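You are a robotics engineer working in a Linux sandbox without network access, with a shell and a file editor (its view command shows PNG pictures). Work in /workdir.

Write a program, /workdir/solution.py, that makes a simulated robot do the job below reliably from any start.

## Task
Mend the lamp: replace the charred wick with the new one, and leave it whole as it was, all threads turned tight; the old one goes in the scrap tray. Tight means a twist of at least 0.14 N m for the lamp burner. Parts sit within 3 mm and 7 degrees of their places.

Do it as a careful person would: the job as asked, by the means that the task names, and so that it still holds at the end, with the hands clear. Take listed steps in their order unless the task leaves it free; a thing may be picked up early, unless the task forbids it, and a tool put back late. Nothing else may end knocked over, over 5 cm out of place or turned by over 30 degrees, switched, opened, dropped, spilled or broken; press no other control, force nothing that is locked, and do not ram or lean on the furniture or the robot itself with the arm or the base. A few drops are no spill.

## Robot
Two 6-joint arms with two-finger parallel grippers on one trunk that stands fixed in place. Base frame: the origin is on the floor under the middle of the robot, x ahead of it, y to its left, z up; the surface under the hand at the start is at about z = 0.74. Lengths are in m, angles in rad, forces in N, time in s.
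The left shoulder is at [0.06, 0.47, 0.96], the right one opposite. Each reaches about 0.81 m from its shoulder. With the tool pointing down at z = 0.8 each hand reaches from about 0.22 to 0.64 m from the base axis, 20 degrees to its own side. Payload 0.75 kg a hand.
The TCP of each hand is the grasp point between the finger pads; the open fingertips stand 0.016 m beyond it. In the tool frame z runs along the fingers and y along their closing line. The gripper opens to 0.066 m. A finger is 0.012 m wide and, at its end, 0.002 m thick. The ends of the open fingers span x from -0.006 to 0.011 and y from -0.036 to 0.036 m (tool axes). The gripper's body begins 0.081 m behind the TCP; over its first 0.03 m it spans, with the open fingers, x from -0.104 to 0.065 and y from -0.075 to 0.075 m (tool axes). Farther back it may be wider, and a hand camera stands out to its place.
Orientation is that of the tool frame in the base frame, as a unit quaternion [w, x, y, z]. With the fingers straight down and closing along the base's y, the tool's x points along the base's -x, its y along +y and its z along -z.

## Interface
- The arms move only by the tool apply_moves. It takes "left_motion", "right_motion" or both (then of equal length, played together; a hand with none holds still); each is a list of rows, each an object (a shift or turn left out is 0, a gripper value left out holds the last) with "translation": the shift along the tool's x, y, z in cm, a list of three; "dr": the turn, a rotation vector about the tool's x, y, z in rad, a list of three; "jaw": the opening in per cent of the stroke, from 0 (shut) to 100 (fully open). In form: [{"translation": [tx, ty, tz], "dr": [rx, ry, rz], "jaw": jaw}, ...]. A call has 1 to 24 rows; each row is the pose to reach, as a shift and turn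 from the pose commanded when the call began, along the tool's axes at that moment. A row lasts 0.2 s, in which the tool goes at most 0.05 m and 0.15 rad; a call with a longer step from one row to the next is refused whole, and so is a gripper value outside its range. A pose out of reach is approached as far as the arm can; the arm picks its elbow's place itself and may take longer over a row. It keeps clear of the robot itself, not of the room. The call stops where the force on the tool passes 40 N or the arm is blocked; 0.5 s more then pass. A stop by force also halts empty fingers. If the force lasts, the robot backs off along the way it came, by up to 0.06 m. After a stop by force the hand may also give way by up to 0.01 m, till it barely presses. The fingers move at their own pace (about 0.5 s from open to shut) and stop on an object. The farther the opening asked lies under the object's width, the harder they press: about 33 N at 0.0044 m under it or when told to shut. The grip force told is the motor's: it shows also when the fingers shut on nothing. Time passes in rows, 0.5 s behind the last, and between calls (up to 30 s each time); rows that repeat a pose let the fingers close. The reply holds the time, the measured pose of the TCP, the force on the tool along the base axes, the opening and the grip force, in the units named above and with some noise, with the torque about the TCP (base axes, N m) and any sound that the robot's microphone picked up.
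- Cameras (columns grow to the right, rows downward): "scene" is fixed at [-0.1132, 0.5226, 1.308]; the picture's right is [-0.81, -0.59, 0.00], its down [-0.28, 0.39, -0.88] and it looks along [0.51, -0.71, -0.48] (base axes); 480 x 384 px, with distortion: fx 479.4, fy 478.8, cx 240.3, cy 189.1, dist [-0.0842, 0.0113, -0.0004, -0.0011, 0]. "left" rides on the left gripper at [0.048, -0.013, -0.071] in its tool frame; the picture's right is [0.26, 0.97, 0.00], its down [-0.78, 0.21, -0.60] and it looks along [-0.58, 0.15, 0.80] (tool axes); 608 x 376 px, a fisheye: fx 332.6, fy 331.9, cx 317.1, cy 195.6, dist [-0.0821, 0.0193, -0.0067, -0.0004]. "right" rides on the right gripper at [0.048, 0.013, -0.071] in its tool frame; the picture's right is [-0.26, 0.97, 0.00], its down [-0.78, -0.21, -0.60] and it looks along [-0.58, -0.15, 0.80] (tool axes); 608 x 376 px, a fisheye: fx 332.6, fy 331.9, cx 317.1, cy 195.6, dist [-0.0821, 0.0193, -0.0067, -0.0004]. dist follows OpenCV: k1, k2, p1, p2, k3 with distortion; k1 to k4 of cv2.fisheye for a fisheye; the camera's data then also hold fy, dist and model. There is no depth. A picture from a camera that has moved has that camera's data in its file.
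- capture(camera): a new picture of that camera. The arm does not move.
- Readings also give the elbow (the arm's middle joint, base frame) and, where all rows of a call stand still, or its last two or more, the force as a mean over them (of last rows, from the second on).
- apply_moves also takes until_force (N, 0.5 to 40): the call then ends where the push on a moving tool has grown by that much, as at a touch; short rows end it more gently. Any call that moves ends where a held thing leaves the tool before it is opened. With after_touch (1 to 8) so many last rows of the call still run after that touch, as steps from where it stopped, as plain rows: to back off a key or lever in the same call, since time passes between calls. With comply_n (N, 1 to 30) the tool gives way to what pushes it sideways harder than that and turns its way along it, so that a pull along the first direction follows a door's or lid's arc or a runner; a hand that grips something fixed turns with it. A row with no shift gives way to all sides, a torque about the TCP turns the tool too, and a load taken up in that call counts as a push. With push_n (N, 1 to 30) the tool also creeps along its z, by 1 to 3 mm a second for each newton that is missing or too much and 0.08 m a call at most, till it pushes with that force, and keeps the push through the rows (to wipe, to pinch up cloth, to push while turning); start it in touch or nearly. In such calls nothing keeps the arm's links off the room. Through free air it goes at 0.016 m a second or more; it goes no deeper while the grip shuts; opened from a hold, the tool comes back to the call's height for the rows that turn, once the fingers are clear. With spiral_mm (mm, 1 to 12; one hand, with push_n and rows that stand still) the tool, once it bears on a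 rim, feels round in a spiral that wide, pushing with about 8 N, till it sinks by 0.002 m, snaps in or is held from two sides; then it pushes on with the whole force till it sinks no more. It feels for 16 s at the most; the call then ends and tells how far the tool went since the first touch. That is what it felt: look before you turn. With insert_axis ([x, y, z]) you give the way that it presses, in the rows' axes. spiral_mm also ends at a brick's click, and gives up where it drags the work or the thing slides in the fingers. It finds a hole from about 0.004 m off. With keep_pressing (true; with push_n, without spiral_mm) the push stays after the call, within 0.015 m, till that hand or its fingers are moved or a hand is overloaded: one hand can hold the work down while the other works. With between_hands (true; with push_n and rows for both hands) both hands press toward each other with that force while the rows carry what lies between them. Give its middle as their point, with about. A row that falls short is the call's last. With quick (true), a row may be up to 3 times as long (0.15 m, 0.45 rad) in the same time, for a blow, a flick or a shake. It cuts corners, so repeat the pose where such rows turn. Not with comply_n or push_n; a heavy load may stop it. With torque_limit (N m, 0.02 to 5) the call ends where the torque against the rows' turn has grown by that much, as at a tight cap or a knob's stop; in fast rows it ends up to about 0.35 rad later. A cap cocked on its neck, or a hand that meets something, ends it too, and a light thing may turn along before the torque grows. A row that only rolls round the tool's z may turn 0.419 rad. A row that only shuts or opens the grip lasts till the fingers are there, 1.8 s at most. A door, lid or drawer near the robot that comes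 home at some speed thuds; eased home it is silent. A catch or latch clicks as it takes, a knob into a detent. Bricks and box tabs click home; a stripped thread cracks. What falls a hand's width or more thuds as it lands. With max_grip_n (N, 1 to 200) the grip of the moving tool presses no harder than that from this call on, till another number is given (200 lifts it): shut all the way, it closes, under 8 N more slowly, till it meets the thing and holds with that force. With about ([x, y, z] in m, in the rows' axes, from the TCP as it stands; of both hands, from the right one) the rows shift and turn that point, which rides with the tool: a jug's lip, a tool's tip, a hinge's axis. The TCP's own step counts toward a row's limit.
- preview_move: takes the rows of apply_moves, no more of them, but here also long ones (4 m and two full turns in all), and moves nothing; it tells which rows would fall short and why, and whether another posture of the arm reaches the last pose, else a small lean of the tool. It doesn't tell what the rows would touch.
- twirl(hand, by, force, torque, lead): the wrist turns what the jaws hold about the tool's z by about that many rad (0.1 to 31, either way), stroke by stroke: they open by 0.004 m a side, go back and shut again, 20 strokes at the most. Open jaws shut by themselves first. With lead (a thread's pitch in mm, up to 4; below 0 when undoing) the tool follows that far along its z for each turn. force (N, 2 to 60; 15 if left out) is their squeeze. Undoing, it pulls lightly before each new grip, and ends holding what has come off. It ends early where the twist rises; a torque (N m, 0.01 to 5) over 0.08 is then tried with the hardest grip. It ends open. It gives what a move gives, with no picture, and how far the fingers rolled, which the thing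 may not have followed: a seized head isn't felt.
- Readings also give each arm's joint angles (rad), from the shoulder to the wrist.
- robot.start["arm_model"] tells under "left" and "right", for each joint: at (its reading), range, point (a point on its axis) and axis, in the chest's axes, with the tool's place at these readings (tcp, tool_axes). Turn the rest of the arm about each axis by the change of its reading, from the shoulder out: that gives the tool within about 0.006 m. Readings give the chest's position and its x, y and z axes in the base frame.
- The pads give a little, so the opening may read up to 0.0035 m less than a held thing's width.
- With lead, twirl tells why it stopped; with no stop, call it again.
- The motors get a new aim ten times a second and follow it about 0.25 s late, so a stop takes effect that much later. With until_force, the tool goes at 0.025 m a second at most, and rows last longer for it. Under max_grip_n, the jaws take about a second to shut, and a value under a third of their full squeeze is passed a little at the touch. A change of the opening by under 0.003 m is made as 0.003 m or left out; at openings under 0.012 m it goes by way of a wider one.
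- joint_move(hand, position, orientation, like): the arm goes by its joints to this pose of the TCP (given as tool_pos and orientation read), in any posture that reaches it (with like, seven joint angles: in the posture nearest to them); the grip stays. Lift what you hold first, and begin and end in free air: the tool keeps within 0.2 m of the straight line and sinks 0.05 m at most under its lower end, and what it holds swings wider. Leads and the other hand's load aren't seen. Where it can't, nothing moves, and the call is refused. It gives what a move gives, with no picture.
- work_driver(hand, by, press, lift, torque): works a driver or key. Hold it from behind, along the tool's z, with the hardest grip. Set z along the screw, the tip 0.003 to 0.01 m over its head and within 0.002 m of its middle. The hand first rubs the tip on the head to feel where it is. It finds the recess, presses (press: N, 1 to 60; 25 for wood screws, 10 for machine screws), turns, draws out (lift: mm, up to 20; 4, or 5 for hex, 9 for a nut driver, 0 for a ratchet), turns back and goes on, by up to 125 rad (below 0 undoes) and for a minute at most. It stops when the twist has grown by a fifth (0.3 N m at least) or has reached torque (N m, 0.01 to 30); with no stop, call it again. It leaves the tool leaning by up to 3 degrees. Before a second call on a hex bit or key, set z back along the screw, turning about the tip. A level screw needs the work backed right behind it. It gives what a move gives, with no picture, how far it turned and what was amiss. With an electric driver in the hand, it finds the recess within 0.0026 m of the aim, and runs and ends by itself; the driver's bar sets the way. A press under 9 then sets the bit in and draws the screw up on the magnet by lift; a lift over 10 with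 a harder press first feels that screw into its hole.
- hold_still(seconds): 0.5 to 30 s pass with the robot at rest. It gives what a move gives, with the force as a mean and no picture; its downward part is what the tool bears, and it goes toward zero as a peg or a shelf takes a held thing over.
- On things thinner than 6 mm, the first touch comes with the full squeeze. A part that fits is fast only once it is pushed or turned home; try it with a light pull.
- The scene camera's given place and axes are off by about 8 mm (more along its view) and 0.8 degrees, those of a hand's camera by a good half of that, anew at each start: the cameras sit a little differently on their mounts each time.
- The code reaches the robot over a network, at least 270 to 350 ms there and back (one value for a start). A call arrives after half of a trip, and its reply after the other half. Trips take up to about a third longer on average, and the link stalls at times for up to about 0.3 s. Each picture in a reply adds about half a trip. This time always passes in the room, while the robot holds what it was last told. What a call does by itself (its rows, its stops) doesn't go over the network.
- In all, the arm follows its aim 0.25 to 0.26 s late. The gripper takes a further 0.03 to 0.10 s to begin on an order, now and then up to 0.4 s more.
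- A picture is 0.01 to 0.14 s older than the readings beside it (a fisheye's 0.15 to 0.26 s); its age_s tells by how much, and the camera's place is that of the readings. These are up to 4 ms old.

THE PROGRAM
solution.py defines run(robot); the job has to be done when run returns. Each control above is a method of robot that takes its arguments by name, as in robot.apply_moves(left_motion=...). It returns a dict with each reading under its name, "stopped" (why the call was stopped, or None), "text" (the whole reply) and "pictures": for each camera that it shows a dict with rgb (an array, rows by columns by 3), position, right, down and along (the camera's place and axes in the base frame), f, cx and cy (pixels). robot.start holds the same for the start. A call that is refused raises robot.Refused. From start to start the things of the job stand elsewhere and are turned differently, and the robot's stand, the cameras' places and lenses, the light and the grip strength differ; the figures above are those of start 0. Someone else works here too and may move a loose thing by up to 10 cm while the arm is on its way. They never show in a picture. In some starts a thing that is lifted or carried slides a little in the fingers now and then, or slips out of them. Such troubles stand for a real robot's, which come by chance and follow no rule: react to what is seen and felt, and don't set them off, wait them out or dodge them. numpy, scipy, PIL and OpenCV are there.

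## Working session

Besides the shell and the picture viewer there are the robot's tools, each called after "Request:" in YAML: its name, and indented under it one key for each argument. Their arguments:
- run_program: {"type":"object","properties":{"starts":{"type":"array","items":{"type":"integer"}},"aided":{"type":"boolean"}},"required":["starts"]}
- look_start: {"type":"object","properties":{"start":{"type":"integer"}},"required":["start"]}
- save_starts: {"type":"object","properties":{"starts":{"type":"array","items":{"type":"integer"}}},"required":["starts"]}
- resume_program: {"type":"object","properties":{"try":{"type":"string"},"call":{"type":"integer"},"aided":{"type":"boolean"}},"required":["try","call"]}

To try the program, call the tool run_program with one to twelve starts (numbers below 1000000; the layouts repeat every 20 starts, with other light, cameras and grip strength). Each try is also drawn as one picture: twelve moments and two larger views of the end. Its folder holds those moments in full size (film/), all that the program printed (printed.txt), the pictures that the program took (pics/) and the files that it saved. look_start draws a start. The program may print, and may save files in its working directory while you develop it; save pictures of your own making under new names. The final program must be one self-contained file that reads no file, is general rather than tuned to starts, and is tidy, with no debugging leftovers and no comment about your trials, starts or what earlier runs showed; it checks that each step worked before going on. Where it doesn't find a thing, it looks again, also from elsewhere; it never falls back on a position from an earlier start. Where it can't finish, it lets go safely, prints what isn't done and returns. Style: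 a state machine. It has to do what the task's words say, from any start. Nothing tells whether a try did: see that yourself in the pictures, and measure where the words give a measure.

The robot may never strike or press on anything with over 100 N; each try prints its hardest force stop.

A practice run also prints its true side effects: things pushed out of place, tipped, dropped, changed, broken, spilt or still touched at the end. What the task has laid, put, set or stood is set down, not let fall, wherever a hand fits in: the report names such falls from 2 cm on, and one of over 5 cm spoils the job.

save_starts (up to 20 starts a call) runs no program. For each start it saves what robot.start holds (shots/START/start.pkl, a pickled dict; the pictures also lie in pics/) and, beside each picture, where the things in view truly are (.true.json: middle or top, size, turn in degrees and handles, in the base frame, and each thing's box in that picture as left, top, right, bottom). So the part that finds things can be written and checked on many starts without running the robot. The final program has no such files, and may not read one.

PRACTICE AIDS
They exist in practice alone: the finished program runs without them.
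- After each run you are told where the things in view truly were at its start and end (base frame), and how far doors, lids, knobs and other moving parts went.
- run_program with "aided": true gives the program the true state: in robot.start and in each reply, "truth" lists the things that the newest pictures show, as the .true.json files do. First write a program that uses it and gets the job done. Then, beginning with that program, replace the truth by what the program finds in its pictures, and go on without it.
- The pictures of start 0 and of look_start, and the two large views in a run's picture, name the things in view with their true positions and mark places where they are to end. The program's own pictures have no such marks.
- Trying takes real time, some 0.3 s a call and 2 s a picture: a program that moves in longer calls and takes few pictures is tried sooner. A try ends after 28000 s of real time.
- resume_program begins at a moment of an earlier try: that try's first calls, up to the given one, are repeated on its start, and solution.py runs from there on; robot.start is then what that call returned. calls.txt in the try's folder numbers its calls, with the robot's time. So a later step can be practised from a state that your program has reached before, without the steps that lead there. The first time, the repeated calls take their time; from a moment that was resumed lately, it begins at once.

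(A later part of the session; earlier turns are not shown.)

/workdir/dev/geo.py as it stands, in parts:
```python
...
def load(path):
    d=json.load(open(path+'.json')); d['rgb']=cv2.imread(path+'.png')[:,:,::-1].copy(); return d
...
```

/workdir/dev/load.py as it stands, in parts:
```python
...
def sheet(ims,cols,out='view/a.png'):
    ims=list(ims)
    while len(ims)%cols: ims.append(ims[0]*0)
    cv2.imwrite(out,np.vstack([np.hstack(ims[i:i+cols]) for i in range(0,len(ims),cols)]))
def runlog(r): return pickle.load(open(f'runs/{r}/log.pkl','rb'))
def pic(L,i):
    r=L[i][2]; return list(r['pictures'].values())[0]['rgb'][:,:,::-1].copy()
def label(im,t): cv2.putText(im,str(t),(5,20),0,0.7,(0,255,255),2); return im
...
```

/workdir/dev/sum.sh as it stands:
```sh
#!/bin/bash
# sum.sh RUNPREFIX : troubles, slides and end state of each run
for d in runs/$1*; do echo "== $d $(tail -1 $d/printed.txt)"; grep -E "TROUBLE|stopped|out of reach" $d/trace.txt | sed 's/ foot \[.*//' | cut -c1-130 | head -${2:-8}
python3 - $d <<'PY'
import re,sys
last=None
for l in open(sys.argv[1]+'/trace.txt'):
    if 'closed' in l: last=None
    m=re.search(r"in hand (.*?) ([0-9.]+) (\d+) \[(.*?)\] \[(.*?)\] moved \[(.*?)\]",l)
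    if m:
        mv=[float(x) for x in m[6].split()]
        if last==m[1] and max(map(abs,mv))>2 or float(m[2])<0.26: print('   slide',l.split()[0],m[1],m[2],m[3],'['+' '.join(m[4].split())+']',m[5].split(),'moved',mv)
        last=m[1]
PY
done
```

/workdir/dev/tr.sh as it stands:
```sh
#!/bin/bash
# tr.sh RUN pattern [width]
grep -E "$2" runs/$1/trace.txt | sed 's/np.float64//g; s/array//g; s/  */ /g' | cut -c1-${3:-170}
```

```bash
cd /workdir && bash dev/sum.sh 022 4; bash dev/tr.sh 022_start53 '.' 200 | head -70
```

```text
== runs/022_start40 The lamp is mended.
== runs/022_start43 The lamp is mended.
== runs/022_start44 Not done: the burner is not screwed on tight; chimney and shade are not on.
149 274 TROUBLE the tray is not where it was
177 339 TROUBLE the tray is not where it was
186 361 TROUBLE the tray is not where it was
331 607 TROUBLE the burner is not where it was
== runs/022_start45 The lamp is mended.
385 628   stopped: stopped in row 4 (left hand): the torque grew by the amount asked; the commanded pose is now the measured one
385 628   turn -0.396 stopped in row 4 (left hand): the torque grew by the amount asked; the commanded pose is now the measured on
== runs/022_start49 The lamp is mended.
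380 653   stopped: stopped in row 5 (left hand): the torque grew by the amount asked; the commanded pose is now the measured one
380 653   turn -1.484 stopped in row 5 (left hand): the torque grew by the amount asked; the commanded pose is now the measured on
== runs/022_start51 The lamp is mended.
== runs/022_start53 Not done: the old wick is not seen in the tray; the new wick is not in; chimney and shade are not on.
43 93   stopped: stopped in row 6 (left hand): the held thing left the tool; the commanded pose is now the measured one
43 93 TROUBLE stopped in row 6 (left hand): the held thing left the tool; the commanded pose is now the measured one
90 230 TROUBLE the chimney is not where it was
117 284 TROUBLE the chimney is not where it was
== runs/022_start58 The lamp is mended.
0 0 STATE first_look
0 0 spotted foot 0 0.696 0.403 [453.57 67.86] [460. 70.]
0 0 spotted foot 0 0.507 0.317 [446.43 103.57] [460. 70.]
0 0 spotted foot 0 0.453 0.404 [453.57 46.43] [460. 70.]
0 0 seen l foot 0.403 505 moved [10.84 0.59] res [-0.01 0.01 -0.02] [ 0.03 -0.01] err [ 4.41 -1.56] mark 0
0 0 spotted new wick 0 0.867 0.58 [418.75 -93.75] [420. -95.]
0 0 seen l new wick 0.58 79 moved [ 0.85 -1.11] res [-0.21 0.34 0.49] [ 0.05 -0.15] err [-0.4 0.14] mark 1
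0 0 spotted new wick 0 0.899 0.563 [422.92 -93.75] [420. -95.]
0 0 seen r new wick 0.563 84 moved [-2.41 0.39] res [ 0.13 0.07 -0.6 ] [ 0.4 -0.11] err [0.5 1.64] mark 1
0 0 spotted tray 0 0.954 0.757 [ 332.14 -267.86] [ 340. -274.]
0 0 spotted tray 0 0.73 0.427 [ 332.14 -246.43] [ 340. -274.]
0 0 spotted tray 0 0.708 0.226 [ 332.14 -303.57] [ 340. -274.]
0 0 seen r tray 0.757 80 moved [ 0.51 -1.71] res [-0.06 0.04 -0.09] [ 0.22 -0.21] err [-7.35 4.43] mark 2
0 0 STATE survey
4 17 spotted foot 0 0.587 0.34 [482.14 75. ] [460. 70.]
4 17 spotted foot 0 0.511 0.313 [467.86 46.43] [460. 70.]
4 17 spotted foot 0 0.475 0.268 [503.57 82.14] [460. 70.]
4 17 seen r foot 0.34 496 moved [-18.14 -5.41] res [ 0.67 0.74 -1.17] [0.07 0.46] err [ 4. -0.41] mark 0
4 17 spotted new wick 0 0.832 0.496 [418.75 -93.75] [420. -95.]
4 17 seen r new wick 0.496 76 moved [ 0.57 -3.16] res [ 0.23 -0.01 0.01] [0.22 0.3 ] err [-0.68 -1.91] mark 1
4 17 spotted tray 0 0.95 0.845 [ 339.29 -275. ] [ 340. -274.]
4 17 seen r tray 0.845 82 moved [-0.4 -0.89] res [ 0.18 0.03 -1.17] [0.46 0.16] err [-1.12 -1.89] mark 2
7 25 spotted foot 0 0.817 0.346 [460.71 67.86] [460. 70.]
7 25 spotted foot 0 0.699 0.329 [446.43 46.43] [460. 70.]
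7 25 seen r foot 0.346 579 moved [1.58 0.89] res [-0.19 -0.3 0.42] [-0.07 0.09] err [ 2.29 -1.26] mark 0
7 25 spotted new wick 0 0.828 0.53 [422.92 -93.75] [420. -95.]
7 25 spotted new wick 0 0.584 0.2 [681.25 35.42] [420. -95.]
7 25 seen r new wick 0.53 81 moved [-2.77 -2.34] res [ 0.24 0.17 -0.3 ] [0.34 0.2 ] err [ 0.15 -1.09] mark 1
11 38 spotted foot 0 0.682 0.395 [460.71 67.86] [460. 70.]
11 38 spotted foot 0 0.555 0.397 [453.57 46.43] [460. 70.]
11 38 seen l foot 0.395 540 moved [-1.05 2. ] res [-0.21 -0.38 0.49] [0.04 0.12] err [-0.34 -0.14] mark 0
11 38 spotted new wick 0 0.856 0.406 [418.75 -93.75] [420. -95.]
11 38 spotted new wick 0 0.382 0.418 [397.92 -89.58] [420. -95.]
11 38 seen l new wick 0.406 72 moved [-0.29 -0.2 ] res [ 0. -0. 0.64] [-0.02 0.01] err [-1.54 1.05] mark 1
14 46 spotted foot 0 0.55 0.335 [460.71 75. ] [460. 70.]
14 46 spotted foot 0 0.521 0.339 [446.43 82.14] [460. 70.]
14 46 spotted foot 0 0.45 0.303 [460.71 103.57] [460. 70.]
14 46 seen l foot 0.335 438 moved [ 1.65 -6.74] res [ 0.24 -0.46 -1.14] [ 0.39 -0.18] err [ 2.37 -1.74] mark 0
14 46 STATE move_chimney
18 56 seen l foot 0.478 579 moved [-1.84 1.55] res [0.03 0.04 0.02] [-0.04 -0.01] err [ 0.53 -0.2 ] mark 0
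18 56 pick chimney left pitch, yaw [0.14 0. ] of [ 0.14 -1.6 ]
21 61 settle [ 0.56 -1.28 0.66]
23 64 settle [0.46 0.46 3.78]
25 67 settle [-0.3 -1.53 0.21]
27 70 settle [0.6 0.32 2.25]
29 73 settle [-0.55 -0.49 -5.33]
31 76 settle [-1.24 0.29 -1.93]
33 79 settle [0.67 0.24 4.48]
35 82 settle [-0. 0.48 -1.68]
36 82 seen l foot 0.444 344 moved [-0.36 0.26] res [ 0.17 -0.05 0.01] [-0.09 0.04] err [0.17 0.06] mark 0
36 82 hover miss [ 0.06 0.08 -1.71] [-0.05 -0.24 -0.65]
39 87 closed chimney 0.034 [ 0.29 -0.16 1.68] [ 0.77 -0.1 0.93] lift 1.6 foot [460. 70. 740.] y-90.0 t0 | old [0. 0. 0.] t0 | bur [0. 0. 0.] t0 y-90.0 | chi [0. 0. 0.] t0 | sha [0. 0. 0.] t0
41 90 lifted chimney foot [460. 70. 740.] y-90.0 t0 | old [0. 0. 0.] t0 | bur [0. 0. 0.] t0 y-90.0 | chi [-1. 1. 20.] t1 | sha [-1. 1. 19.] t1
42 90 in hand chimney 0.422 1 [ 15.08 -0.73 115.37] [-7.76 0.35] moved [-0.81 -0.33 -0.39] w 0.034
42 90 put down chimney [0.54 0.21 0.74] yaw 0.0
43 93 stopped: stopped in row 6 (left hand): the held thing left the tool; the commanded pose is now the measured one
43 93 TROUBLE stopped in row 6 (left hand): the held thing left the tool; the commanded pose is now the measured one foot [460. 70. 740.] y-90.0 t0 | old [0. 0. 0.] t0 | bur [0. 0. 0.] t0 y-90.0 foot 
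43 93 STATE recover
46 97 STATE search
50 103 on lamp chimney 0.04 [ 3.23 1.55 11.94] 7.219 foot [460. 70. 740.] y-90.0 t0 | old [0. 0. 0.] t0 | bur [0. 0. 0.] t0 y-90.0
53 109 spotted chimney 0 0.589 0.067 [532.14 189.29] [551. 199.]
53 109 spotted chimney 180 0.621 0.089 [525. 196.43] [551. 199.]
53 109 spotted chimney 120 0.71 0.11 [506.2 169.08] [551. 199.]
53 109 spotted chimney 120 0.671 0.074 [552.35 163.34] [551. 199.]
53 109 spotted chimney 120 0.631 0.073 [565.42 196.43] [551. 199.]
53 109 spotted chimney 53 0.672 0.162 [571.75 247.43] [551. 199.]
56 122 spotted chimney 0 0.689 0.072 [546.43 203.57] [551. 199.]
56 122 spotted chimney 180 0.762 0.093 [546.43 203.57] [551. 199.]
56 122 spotted chimney 120 0.846 0.132 [533.36 170.48] [551. 199.]
56 122 spotted chimney 120 0.727 0.116 [553.57 251.13] [551. 199.]
```

View /workdir/runs/022_start53/film.png

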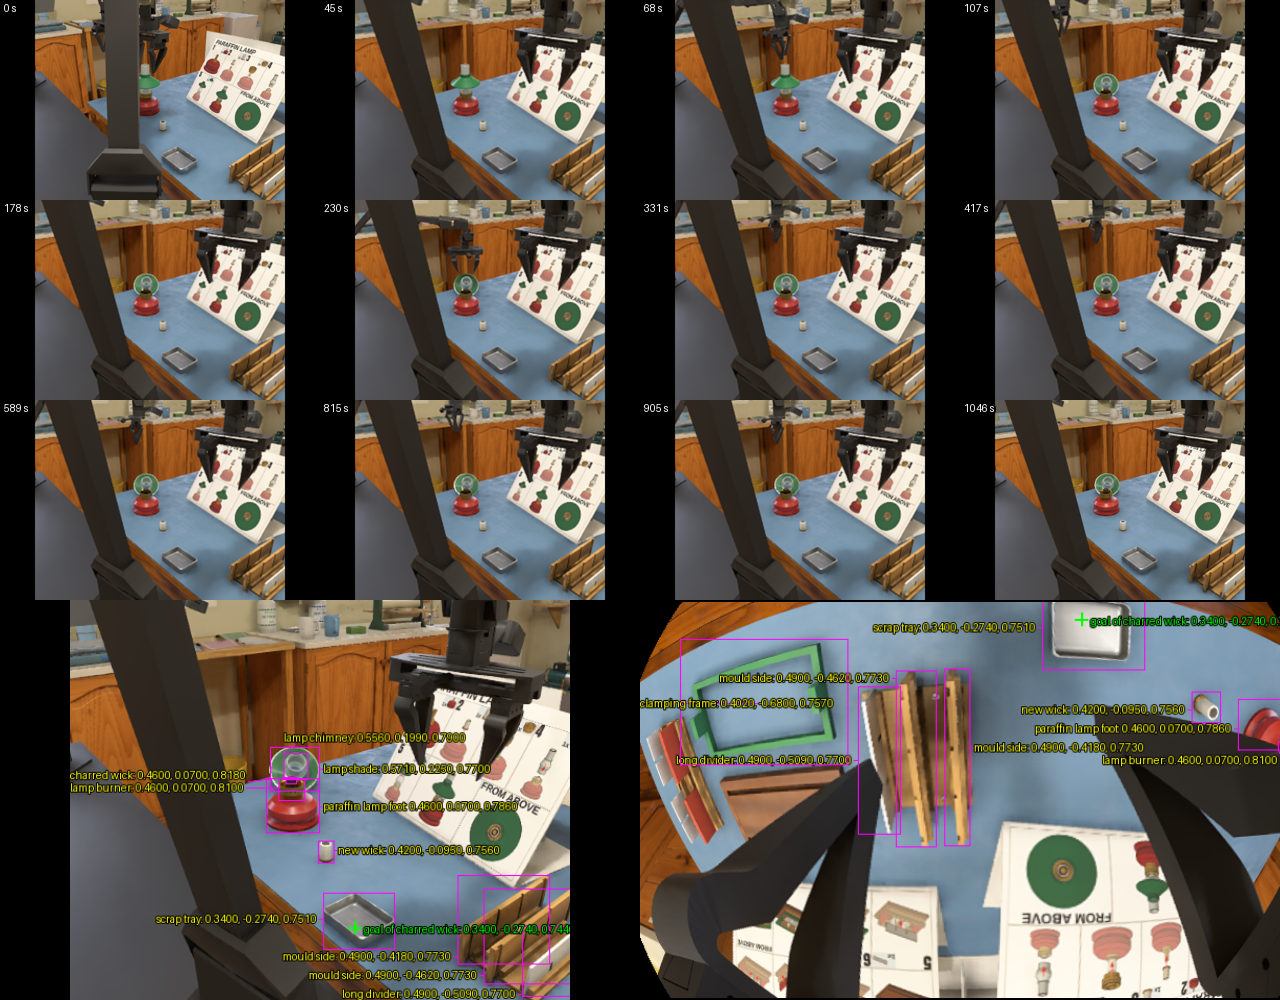

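```bash
cd /workdir && bash dev/tr.sh 022_start44 'STATE|seen|spotted|TROUBLE|put down|scrapped' 190 | awk '$1>=120' | head -120
```

```text
134 246 seen r foot 0.37 555 moved [-0.19 0.12] res [-0.09 -0.1 0.07] [-0.03 0.2 ] err [ 0.84 -1.42] mark 6
145 267 seen r tray 0.576 79 moved [-17.17 10.54] res [ 2.38 0.23 -2.38] [ 1.33 -1.14] err [-17.75 6.8 ] mark 7
149 274 not seen tray 0.314
149 274 TROUBLE the tray is not where it was foot [360. 120. 740.] y-90.0 t0 foot [360. 120. 740.] t0 | old wick [ 305. -232. 779.] t0 | new wick [432. -34. 740.] t0 | burner [314. -2. 740.]
149 274 STATE recover
149 274 STATE search
152 281 spotted tray 0 0.66 0.334 [ 353.57 -232.14] [ 325. -235.]
152 281 spotted tray 0 0.631 0.32 [ 489.29 -153.57] [ 325. -235.]
158 295 spotted tray 0 0.621 0.454 [ 496.43 -146.43] [ 325. -235.]
165 316 spotted tray 0 0.898 0.75 [ 325. -232.14] [ 325. -235.]
165 316 spotted tray 0 0.652 0.283 [ 353.57 -232.14] [ 325. -235.]
168 323 spotted tray 0 0.661 0.727 [ 339.29 -239.29] [ 325. -235.]
168 323 spotted tray 0 0.653 0.251 [ 353.57 -246.43] [ 325. -235.]
168 323 seen r tray 0.727 88 moved [-10.96 6.81] res [ 2.2 -0.16 -2.11] [ 1.11 -0.57] err [3.33 2.53] mark 8
168 323 STATE scrap_old_wick
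171 329 seen r tray 0.565 75 moved [-17.52 6.11] res [ 3.44 0.61 -3.6 ] [ 1.56 -0.96] err [-14.19 8.64] mark 9
177 339 not seen tray 0.294
177 339 TROUBLE the tray is not where it was foot [360. 120. 740.] y-90.0 t0 foot [360. 120. 740.] t0 | old wick [ 308. -230. 780.] t0 | new wick [432. -34. 740.] t0 | burner [314. -2. 740.]
177 339 STATE recover
177 339 STATE search
180 346 spotted tray 0 0.662 0.335 [ 353.57 -232.14] [ 325. -235.]
180 346 spotted tray 0 0.634 0.34 [ 496.43 -153.57] [ 325. -235.]
183 352 spotted tray 0 0.618 0.51 [ 510.71 -160.71] [ 325. -235.]
183 352 spotted tray 0 0.595 0.442 [ 496.43 -167.86] [ 325. -235.]
183 352 seen r tray 0.51 44 moved [ 8.75 14.97] res [-6.92 -1.17 4.58] [ 0.37 -0.2 ] err [194.47 89.26] mark 10
183 352 STATE scrap_old_wick
186 361 not seen tray 0.268
186 361 TROUBLE the tray is not where it was foot [360. 120. 740.] y-90.0 t0 foot [360. 120. 740.] t0 | old wick [474. -98. 859.] t0 | new wick [432. -34. 740.] t0 | burner [314. -2. 740.] t
186 361 STATE recover
186 361 STATE set_aside
186 361 put down old wick [ 0.37 -0.07 0.74] yaw 0.0
197 377 seen r old wick 0.563 251 moved [-1.36 -1.79] res [ 0.03 0.03 -0.17] [0.13 0.09] err [1.54 1.45] mark 11
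197 377 STATE search
201 386 spotted tray 0 0.599 0.361 [ 639.29 -432.14] [ 325. -235.]
207 402 spotted tray 0 0.601 0.325 [ 632.14 -446.43] [ 325. -235.]
210 409 spotted tray 0 0.578 0.355 [ 660.71 -425. ] [ 325. -235.]
216 422 spotted tray 0 0.517 0.438 [ 696.43 -425. ] [ 325. -235.]
219 429 spotted tray 0 0.917 0.772 [ 325. -239.29] [ 325. -235.]
219 429 spotted tray 0 0.717 0.739 [ 332.14 -253.57] [ 325. -235.]
219 429 spotted tray 0 0.662 0.318 [ 353.57 -253.57] [ 325. -235.]
222 435 spotted tray 0 0.873 0.752 [ 332.14 -232.14] [ 325. -235.]
222 435 spotted tray 0 0.65 0.311 [ 353.57 -232.14] [ 325. -235.]
222 435 seen r tray 0.752 136 moved [-3.74 -1.49] res [ 0.1 -0.16 -0.86] [-0. 0.87] err [3.4 1.36] mark 12
222 435 STATE scrap_old_wick
226 443 seen r old wick 0.594 156 moved [0.42 0.01] res [-0.08 -0.08 0.07] [0.08 0.09] err [1.97 1.46] mark 11
242 467 seen r old wick 0.6 241 moved [-0.41 -0.98] res [-0.02 -0.23 -0.07] [0.13 0.07] err [1.56 0.48] mark 11
247 474 seen r old wick 0.592 244 moved [-0.23 -0.29] res [-0.07 -0.2 -0.2 ] [0.11 0.09] err [1.33 0.19] mark 11
255 488 seen r tray 0.758 106 moved [-0.6 0.53] res [ 0.36 0.01 -1.27] [-0.16 0.19] err [2.8 1.89] mark 12
259 496 seen r tray 0.574 122 moved [-0.53 -1.3 ] res [ 0.25 -0.08 -1.29] [-0.46 0.22] err [2.27 0.59] mark 12
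267 506 seen r old wick 0.567 231 moved [ 0.01 -0.49] res [-0.05 -0.01 0.14] [0.1 0.04] err [2.07 0.97] mark 13
267 506 scrapped foot [360. 120. 740.] t0 | old wick [ 324. -236. 744.] t0 | new wick [432. -34. 740.] t0 | burner [236. 37. 740.] t0 | chimney [421. 259. 740.] t0 | shade [421. 259. 790.] t
270 511 seen r tray 0.747 121 moved [0.8 0.51] res [ 0.14 -0.41 -1.05] [-0.17 0.42] err [3.07 1.1 ] mark 12
270 511 STATE fit_new_wick
276 525 seen l new wick 0.589 195 moved [2.43 2.78] res [0.03 0.09 0.11] [ 0.02 -0.28] err [ 2.55 -1.55] mark 1
296 555 seen l new wick 0.598 260 moved [ 0.56 -0.5 ] res [ 0.2 -0.06 0.07] [-0.08 -0.03] err [ 3.11 -2.05] mark 1
304 570 seen l foot 0.464 386 moved [2.1 0.74] res [ 0.05 0.07 -0.27] [-0.02 -0.15] err [ 2.94 -0.69] mark 14
310 579 seen l foot 0.529 257 moved [ 0.37 -0.83] res [ 0.12 -0.21 -0. ] [-0.12 0.07] err [ 3.32 -1.52] mark 14
315 586 seen l foot 0.517 260 moved [-0.02 -0.04] res [ 0.08 -0.12 -0.07] [-0.11 0.08] err [ 3.3 -1.56] mark 14
327 600 seen l foot 0.421 561 moved [ 0.3 -0.44] res [-0.07 0.05 -0.1 ] [ 0.15 -0.1 ] err [ 3.61 -2. ] mark 15
327 600 STATE fit_burner
331 607 not seen burner 0.001
331 607 TROUBLE the burner is not where it was foot [360. 120. 740.] y-90.0 t0 | new [0. 0. 0.] t0 foot [360. 120. 740.] t0 | old wick [ 324. -236. 744.] t0 | new wick [360. 120. 802.] t0 | 
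331 607 STATE recover
334 612 STATE search
339 624 spotted burner 0 0.915 0.317 [239.58 39.58] [236. 37.]
339 624 spotted burner 90 0.788 0.212 [239.58 18.92] [236. 37.]
339 624 spotted burner 90 0.642 0.236 [239.58 68.58] [236. 37.]
339 624 spotted burner 90 0.637 0.235 [266.37 52. ] [236. 37.]
339 624 spotted burner 180 0.881 0.338 [239.58 39.58] [236. 37.]
339 624 spotted burner 67 0.908 0.229 [247.19 48.59] [236. 37.]
339 624 spotted burner 67 0.661 0.217 [239.58 67.3 ] [236. 37.]
339 624 spotted burner 67 0.653 0.193 [259.69 9.74] [236. 37.]
343 652 spotted burner 0 0.863 0.282 [239.58 35.42] [236. 37.]
343 652 spotted burner 0 0.551 0.1 [ 327.08 -239.58] [236. 37.]
343 652 spotted burner 90 0.785 0.183 [247.83 21.13] [236. 37.]
343 652 spotted burner 90 0.641 0.184 [266.37 18.83] [236. 37.]
343 652 spotted burner 90 0.63 0.156 [266.37 52. ] [236. 37.]
343 652 spotted burner 180 0.817 0.333 [239.58 35.42] [236. 37.]
343 652 spotted burner 180 0.552 0.136 [ 327.08 -239.58] [236. 37.]
343 652 spotted burner 180 0.53 0.363 [252.08 43.75] [236. 37.]
343 652 spotted burner 67 0.879 0.208 [247.19 22.24] [236. 37.]
343 652 spotted burner 67 0.606 0.205 [259.69 30.58] [236. 37.]
343 652 spotted burner 67 0.586 0.155 [239.58 67.3 ] [236. 37.]
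343 652 seen l burner 0.333 241 moved [ 1.96 -2.95] res [0. 0. 0.] [-0.16 1.4 ] err [ 5.54 -4.54] mark None
343 652 STATE stand_up
347 672 seen l burner 0.239 256 moved [1.27 1.66] res [0. 0. 0.] [-0.27 0.23] err [ 6.81 -2.87] mark None
352 680 seen l burner 0.359 395 moved [-2.88 0.3 ] res [0. 0. 0.] [-0.13 0.94] err [ 3.93 -2.57] mark None
355 684 seen l burner 0.402 359 moved [-0.3 0.81] res [0. 0. 0.] [0.48 1.7 ] err [ 3.63 -1.76] mark None
360 692 put down burner [0.32 0. 0.74] yaw 1.2
370 710 STATE search
375 724 spotted burner 0 0.865 0.191 [343.75 2.08] [341. 1.]
375 724 spotted burner 90 0.844 0.166 [352. 16.37] [341. 1.]
375 724 spotted burner 90 0.664 0.195 [360.33 -28.87] [341. 1.]
375 724 spotted burner 90 0.524 0.209 [360.5 -20.54] [341. 1.]
375 724 spotted burner 180 0.83 0.221 [343.75 2.08] [341. 1.]
375 724 spotted burner 67 0.933 0.302 [356.92 9.69] [341. 1.]
375 724 spotted burner 67 0.642 0.159 [359.69 -23.59] [341. 1.]
375 724 spotted burner 67 0.576 0.157 [349.37 -2.08] [341. 1.]
379 749 spotted burner 0 0.861 0.154 [347.92 -2.08] [341. 1.]
379 749 spotted burner 90 0.853 0.161 [339.67 12.21] [341. 1.]
379 749 spotted burner 90 0.761 0.141 [331.33 24.71] [341. 1.]
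379 749 spotted burner 90 0.516 0.257 [ 516.37 -373. ] [341. 1.]
379 749 spotted burner 180 0.856 0.2 [347.92 -2.08] [341. 1.]
379 749 spotted burner 67 0.928 0.149 [343.75 -17.3 ] [341. 1.]
379 749 spotted burner 67 0.659 0.099 [352.08 0.63] [341. 1.]
379 749 spotted burner 67 0.625 0.122 [345.2 2.08] [341. 1.]
383 774 spotted burner 0 0.866 0.166 [343.75 2.08] [341. 1.]
383 774 spotted burner 90 0.887 0.195 [335.5 -12.21] [341. 1.]
383 774 spotted burner 90 0.695 0.135 [360.33 -24.71] [341. 1.]
383 774 spotted burner 180 0.822 0.193 [347.92 6.25] [341. 1.]
383 774 spotted burner 67 0.955 0.166 [336.14 15.26] [341. 1.]
383 774 spotted burner 67 0.598 0.156 [349.37 6.25] [341. 1.]
383 774 spotted burner 67 0.543 0.173 [352.08 3.54] [341. 1.]
386 794 spotted burner 0 0.858 0.192 [343.75 2.08] [341. 1.]
386 794 spotted burner 0 0.542 0.184 [ 460.42 -356.25] [341. 1.]
386 794 spotted burner 0 0.488 0.206 [ 447.92 -347.92] [341. 1.]
386 794 spotted burner 90 0.869 0.218 [335.5 -12.21] [341. 1.]
386 794 spotted burner 90 0.57 0.157 [ 441.96 -356.17] [341. 1.]
386 794 spotted burner 90 0.558 0.213 [337.79 -22.83] [341. 1.]
386 794 spotted burner 180 0.868 0.216 [347.92 6.25] [341. 1.]
```

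```bash
cd /workdir && cat dev/load.py dev/pv.py; ls runs/022_start44/pics | head -80 | tr '\n' ' '
```

```text
import sys,pickle,time,json,glob; sys.path.insert(0,'dev')
def trace(*a): pass
exec(''.join(open(f).read() for f in sorted(glob.glob('src/[a-f]_*.py'))))
np.set_printoptions(precision=2,suppress=True,linewidth=190)
NAMES = {'foot': 'paraffin lamp foot', 'old wick': 'charred wick', 'new wick': 'new wick', 'burner': 'lamp burner','chimney': 'lamp chimney', 'shade': 'lamp shade', 'tray': 'scrap tray'}
WHOLE=['foot','old wick','burner','chimney','shade']
class Rb:
    def __init__(s,st): s.start=st
def shot(s):
    st=pickle.load(open(f'shots/{s}/start.pkl','rb')); T={}
    for f in glob.glob(f'shots/{s}/pics/*.true.json'):
        for t in json.load(open(f))['things']: T[t['name']]=t
    return st,T
def at(T,n):
    t=T.get(NAMES[n]); return None if t is None else np.array(t['centre'][:2]+[t['foot_top_z'][0]])
def overlay(v,items,sc=1):
    im=cv2.resize(v.image[:,:,::-1].astype(np.uint8),None,fx=sc,fy=sc,interpolation=cv2.INTER_CUBIC)
    for sh,T in items:
        if isinstance(sh,Tray):
            c=np.array([(x,y,.022) for x,y in ((-.045,-.035),(.045,-.035),(.045,.035),(-.045,.035))]); cv2.polylines(im,[np.round(v.project(mapped(T,c))*sc).astype(np.int32)],True,(0,255,255),1)
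        else:
            for q in expected_edges(v,sh,T)[0]: cv2.circle(im,tuple(int(c*8) for c in (q+.5)*sc-.5),4,(255,255,0),-1,cv2.LINE_AA,3)
    return im
def sheet(ims,cols,out='view/a.png'):
    ims=list(ims)
    while len(ims)%cols: ims.append(ims[0]*0)
    cv2.imwrite(out,np.vstack([np.hstack(ims[i:i+cols]) for i in range(0,len(ims),cols)]))
def runlog(r): return pickle.load(open(f'runs/{r}/log.pkl','rb'))
def pic(L,i):
    r=L[i][2]; return list(r['pictures'].values())[0]['rgb'][:,:,::-1].copy()
def label(im,t): cv2.putText(im,str(t),(5,20),0,0.7,(0,255,255),2); return im
def captures(r):
    """(index, arm, view, truth) for each picture of a run, arms uncalibrated"""
    L=runlog(r); arms={h:Arm(Rb(L[0][2]),h) for h in ('left','right')}; T={}
    for i,(n,k,rep) in enumerate(L):
        for t in rep.get('truth',[]): T[t['name']]=t
        if n=='capture':
            a=arms[k['camera']]; yield i,a,View(rep['pictures'][a.name],a.mount,a.width),dict(T)
        elif 'left_tool_pos' in rep:
            for a in arms.values(): a.note(rep)
class FakeArm:
    def __init__(s,d): s.tool=d['tool']; s.name=d['arm']; s.q=d['q']
def snaps(prefix=''):
    for f in sorted(glob.glob(f'dev/snap/{prefix}*.pkl')):
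        for d in pickle.load(open(f,'rb')):
            d['run']=f[9:-4]; yield d
def snapview(d):
    v=View(d['picture'],d['mount'],d['width']); v.usable=np.unpackbits(d['usable']).reshape(v.usable.shape); return v
def truepose(T,n):
    t=T[NAMES[n]]; return pose(at(T,n),rot(np.radians(t.get('yaw') or 0)*UP))
exec(open('dev/load.py').read())
L=runlog(sys.argv[1]); cols=int(sys.argv[2]); sc=float(sys.argv[3])
sheet([label(cv2.resize(pic(L,int(i)),None,fx=sc,fy=sc,interpolation=cv2.INTER_AREA if sc<1 else cv2.INTER_CUBIC),i) for i in sys.argv[4:]],cols)
000_left.json 000_left.png 000_right.json 000_right.png 000_scene.json 000_scene.png 006_right.json 006_right.png 010_right.json 010_right.png 016_left.json 016_left.png 020_left.json 020_left.png 025_left.json 025_left.png 030_left.json 030_left.png 038_left.json 038_left.png 041_left.json 041_left.png 050_left.json 050_left.png 055_left.json 055_left.png 064_left.json 064_left.png 068_left.json 068_left.png 082_left.json 082_left.png 097_left.json 097_left.png 116_left.json 116_left.png 123_left.json 123_left.png 125_left.json 125_left.png 128_left.json 128_left.png 138_left.json 138_left.png 146_right.json 146_right.png 164_right.json 164_right.png 169_right.json 169_right.png 171_right.json 171_right.png 176_right.json 176_right.png 180_right.json 180_right.png 184_right.json 184_right.png 187_right.json 187_right.png 191_right.json 191_right.png 194_right.json 194_right.png 199_right.json 199_right.png 202_right.json 202_right.png 206_right.json 206_right.png 212_right.json 212_right.png 215_right.json 215_right.png 219_right.json 219_right.png 222_right.json 222_right.png 224_right.json 224_right.png 
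```

```bash
cd /workdir && python3 dev/pv.py 022_start44 2 1.0 145 149 168 171 183 355 370 379; bash dev/tr.sh 022_start44 '.' 260 | awk '$1>=347 && $1<=372' | grep -v spotted
```

```text
347 672 seen l burner 0.239 256 moved [1.27 1.66] res [0. 0. 0.] [-0.27 0.23] err [ 6.81 -2.87] mark None
348 674 pick burner left pitch, yaw [-0.6 0.4] of [-0.75 -1.6 ]
351 680 settle [ 0.51 -1.34 0.35]
352 680 seen l burner 0.359 395 moved [-2.88 0.3 ] res [0. 0. 0.] [-0.13 0.94] err [ 3.93 -2.57] mark None
352 680 hover miss [ 3.34 -1.88 -10. ] [ 0.18 -0.25 -0.17]
354 684 settle [-0.68 -1.16 2.42]
355 684 seen l burner 0.402 359 moved [-0.3 0.81] res [0. 0. 0.] [0.48 1.7 ] err [ 3.63 -1.76] mark None
355 684 hover miss [-0.59 -2.24 3.22] [0.22 0.02 0.07]
358 689 closed burner 0.051 [ 0.33 -2.65 2.46] [ 0.93 -3.25 3.63] lift 1.5 foot [360. 120. 740.] y-90.0 t0 | new [0. 0. 0.] t0
359 692 lifted burner foot [360. 120. 740.] y-90.0 t0 | new [0. 0. 0.] t0
360 692 in hand burner 0.285 10 [ 9.1 -0.78 -4.45] [-28.94 2.78] moved [-2.29 -1.9 -0.36] w 0.051
360 692 put down burner [0.32 0. 0.74] yaw 1.2
362 698 in hand burner 0.314 1 [ 9.06 -1. -4.55] [-28.57 3.02] moved [-0.04 -0.22 -0.1 ] w 0.051
364 702 lower 5.0 height 1.123 off [ 1.48 1.81 -0.83] lift 2.7 foot [360. 120. 740.] y-90.0 t0 | new [0. 0. 0.] t0
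365 704 lower 3.0 height -1.219 off [ 1.36 1.75 -0.18] lift 3.3 foot [360. 120. 740.] y-90.0 t0 | new [0. 0. 0.] t0
366 705 lower 3.0 height -1.883 off [1.89 1.17 2.13] lift 5.1 foot [360. 120. 740.] y-90.0 t0 | new [0. 0. 0.] t0
367 706 lower 3.0 height -1.906 off [ 3.14 -1.18 5.06] lift 7.4 foot [360. 120. 740.] y-90.0 t0 | new [0. 0. 0.] t0
370 710 STATE searchTraceback (most recent call last):
  File "/workdir/dev/pv.py", line 3, in <module>
    sheet([label(cv2.resize(pic(L,int(i)),None,fx=sc,fy=sc,interpolation=cv2.INTER_AREA if sc<1 else cv2.INTER_CUBIC),i) for i in sys.argv[4:]],cols)
                            ~~~^^^^^^^^^^
  File "<string>", line 30, in pic
IndexError: list index out of range
```

```bash
cd /workdir && python3 dev/pv.py 022_start44 2 1.0 145 149 168 171 183 355 360 379
```

```text
(no output)
```

View /workdir/view/a.png

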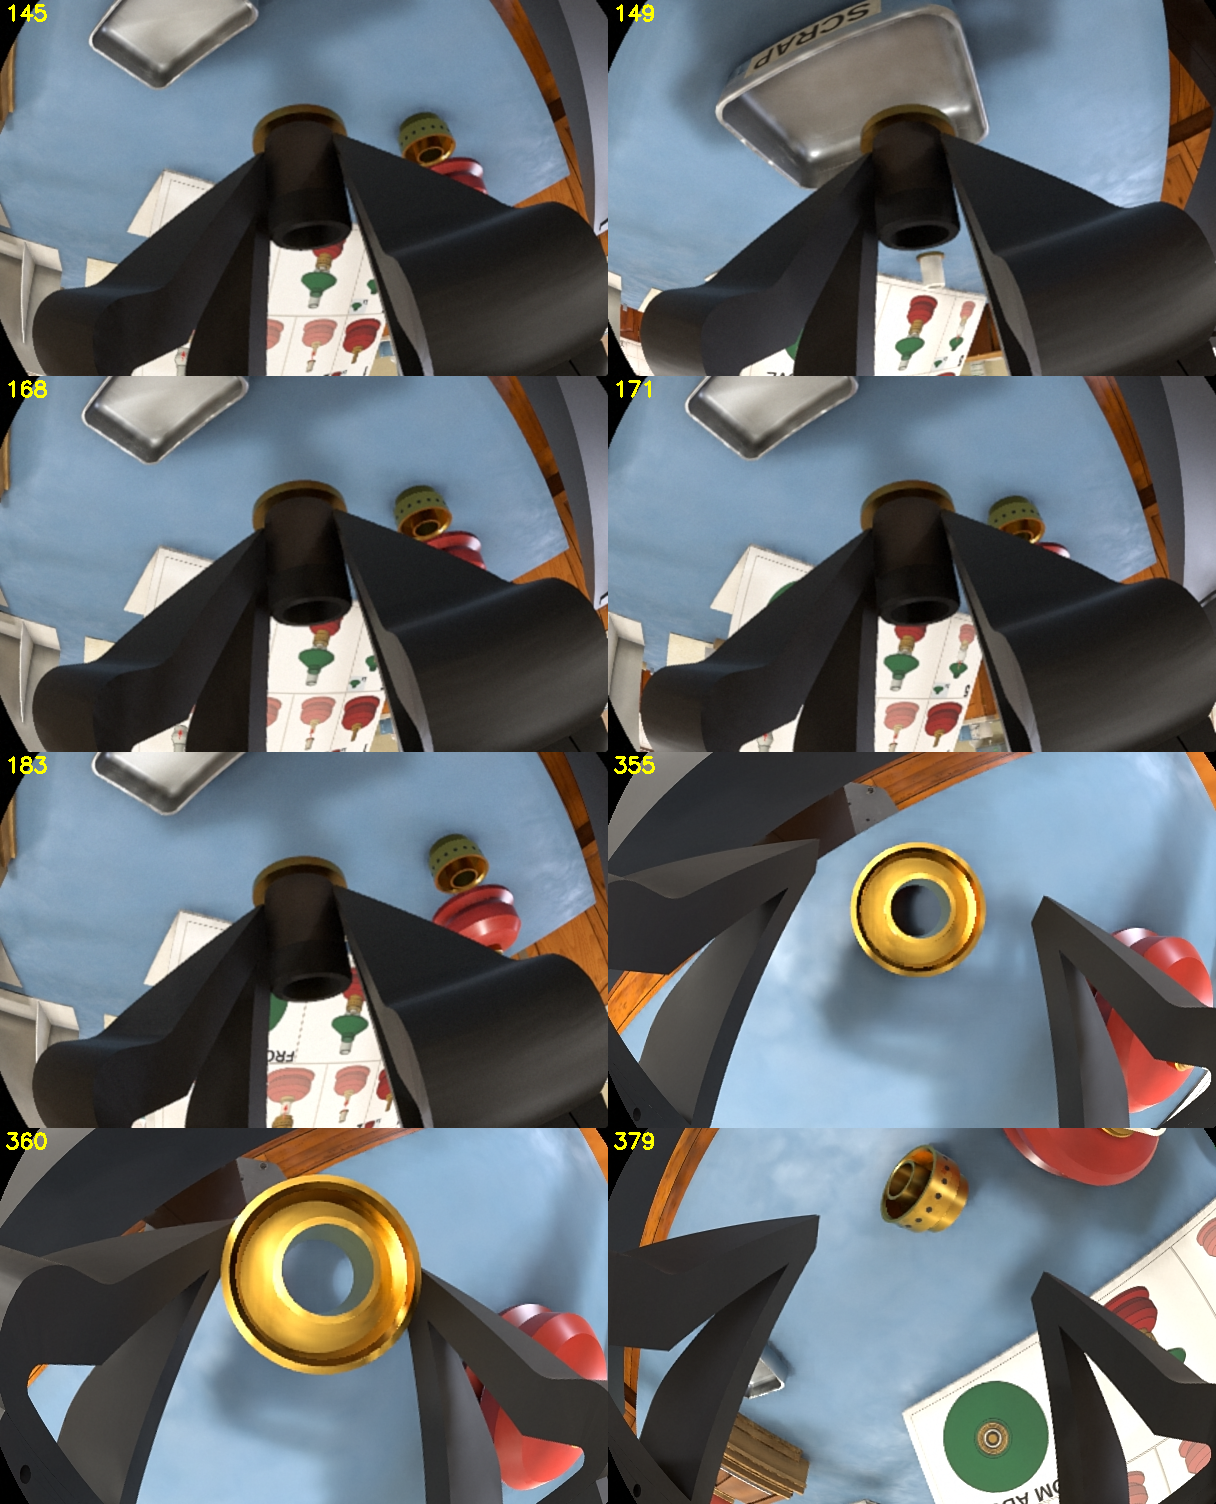

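```bash
cd /workdir && cp -r src dev/src_v4 && cat dev/ed.py && cat dev/freeze.py dev/fz.py && python3 - <<'E'
exec(open('dev/load.py').read())
L=runlog('022_start44'); last=None
for i,(n,k,r) in enumerate(L):
    for t in r.get('truth',[]):
        if t['name']=='lamp burner' and 120<i<372:
            c=np.round(np.array(t['centre'])*1e3)
            if last is None or np.abs(c-last).max()>3: print(i,n,c,t.get('tilt'),r['left_tool_pos'],r['right_tool_pos'])
            last=c
L=runlog('022_start53'); T={}
for i,(n,k,r) in enumerate(L[:60]):
    for t in r.get('truth',[]): T[t['name']]=t
print(T['lamp chimney']); print(T['lamp shade']); print(L[42][2]['left_tool_pos'],L[43][2]['left_tool_pos'],L[43][2]['text'][:600])
E
```

```text
def sub(path, pairs):
    s=open(path).read()
    for a,b in pairs:
        assert s.count(a)==1,(path,a,s.count(a))
        s=s.replace(a,b)
    open(path,'w').write(s)
def between(path,a,b,new):
    s=open(path).read(); assert s.count(a)==1,(a,s.count(a)); i=s.index(a); j=s.index(b,i+1)
    open(path,'w').write(s[:i]+new+s[j:])
# freeze.py RUN CALL : replay the run with its own source up to CALL, and pickle the Mender
import sys,pickle,os
RUN,CALL=sys.argv[1],int(sys.argv[2])
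os.makedirs('/tmp/rp_'+RUN,exist_ok=True); os.makedirs('/workdir/dev/frozen',exist_ok=True)
text=open(f'/workdir/runs/{RUN}/solution.py').read(); os.chdir('/tmp/rp_'+RUN)
exec(text)
L=pickle.load(open(f'/workdir/runs/{RUN}/log.pkl','rb'))
class Done(BaseException): pass
class R:
    class Refused(Exception): pass
    def __getattr__(s,n): raise Done()
if globals().get('FROZEN'):
    tap=Tap(R(),L[:CALL+1],FROZEN[1]); m=thaw(tap)
else:
    tap=Tap(R(),L[:CALL+1]); m=Mender(tap)
if 'rig' in globals(): rig(m)
try: m.run()
except Done: pass
m.robot=None; m.troubles=[]
m.hands.__dict__.pop('cross',None)
for a in m.hands.arms: a.robot=None
for arm,q,view,table in m.world.glimpses: view.image=None
pickle.dump((m,dict(TRUTH)),open(f'/workdir/dev/frozen/{RUN}_{CALL}.pkl','wb'))
print(CLOCK,[(t.parts,t.pose is None) for t in m.world.things],[a.load and a.load.name for a in m.hands.arms])
exec(open('dev/load.py').read().replace('[a-f]_','[a-g]_'))
def frozen(name):
    class U(pickle.Unpickler):
        def find_class(s, mod, name): return globals()[name] if mod == '__main__' else super().find_class(mod, name)
    return U(open(f'dev/frozen/{name}.pkl','rb')).load()
121 apply_moves [314.  -2. 756.] 0 [0.3462, 0.4082, 1.0414] [0.3565, 0.1212, 0.8616]
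237 apply_moves [236.  37. 756.] 0 [0.3454, 0.4093, 1.0428] [0.363, -0.07, 0.799]
359 apply_moves [235.  35. 797.] 0 [0.2441, 0.0345, 0.8095] [0.3478, -0.3984, 1.0397]
361 apply_moves [334.  10. 802.] 76 [0.3261, 0.0038, 0.8155] [0.3478, -0.3985, 1.0398]
363 apply_moves [335.   8. 774.] 76 [0.3267, 0.0014, 0.7873] [0.3478, -0.3985, 1.0398]
364 apply_moves [335.   7. 769.] 76 [0.3266, 0.0009, 0.7826] [0.3478, -0.3985, 1.0399]
369 apply_moves [340.   2. 766.] 68 [0.3278, -0.0021, 0.7784] [0.3478, -0.3985, 1.0399]
{'name': 'lamp chimney', 'centre': [0.551, 0.199, 0.791], 'size': [0.057, 0.057, 0.126], 'yaw': -18.0, 'tilt': 127, 'foot_top_z': [0.723, 0.859]}
{'name': 'lamp shade', 'centre': [0.567, 0.225, 0.77], 'size': [0.118, 0.118, 0.042], 'yaw': -15.0, 'tilt': 133, 'foot_top_z': [0.698, 0.842]}Traceback (most recent call last):
  File "<stdin>", line 12, in <module>
KeyError: 'left_tool_pos'
```

```bash
cd /workdir && python3 - <<'E'
exec(open('dev/load.py').read())
L=runlog('022_start53'); c=[i for i,x in enumerate(L) if x[0]=='capture' and 43<i<125]; print(c)
sheet([label(pic(L,i),i) for i in (c[0],c[1],c[2],c[-3])],2)
E
```

```text
[50, 53, 56, 59, 62, 65, 68, 72, 76, 79, 83, 90, 97, 100, 103, 107, 112, 117, 124]
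```

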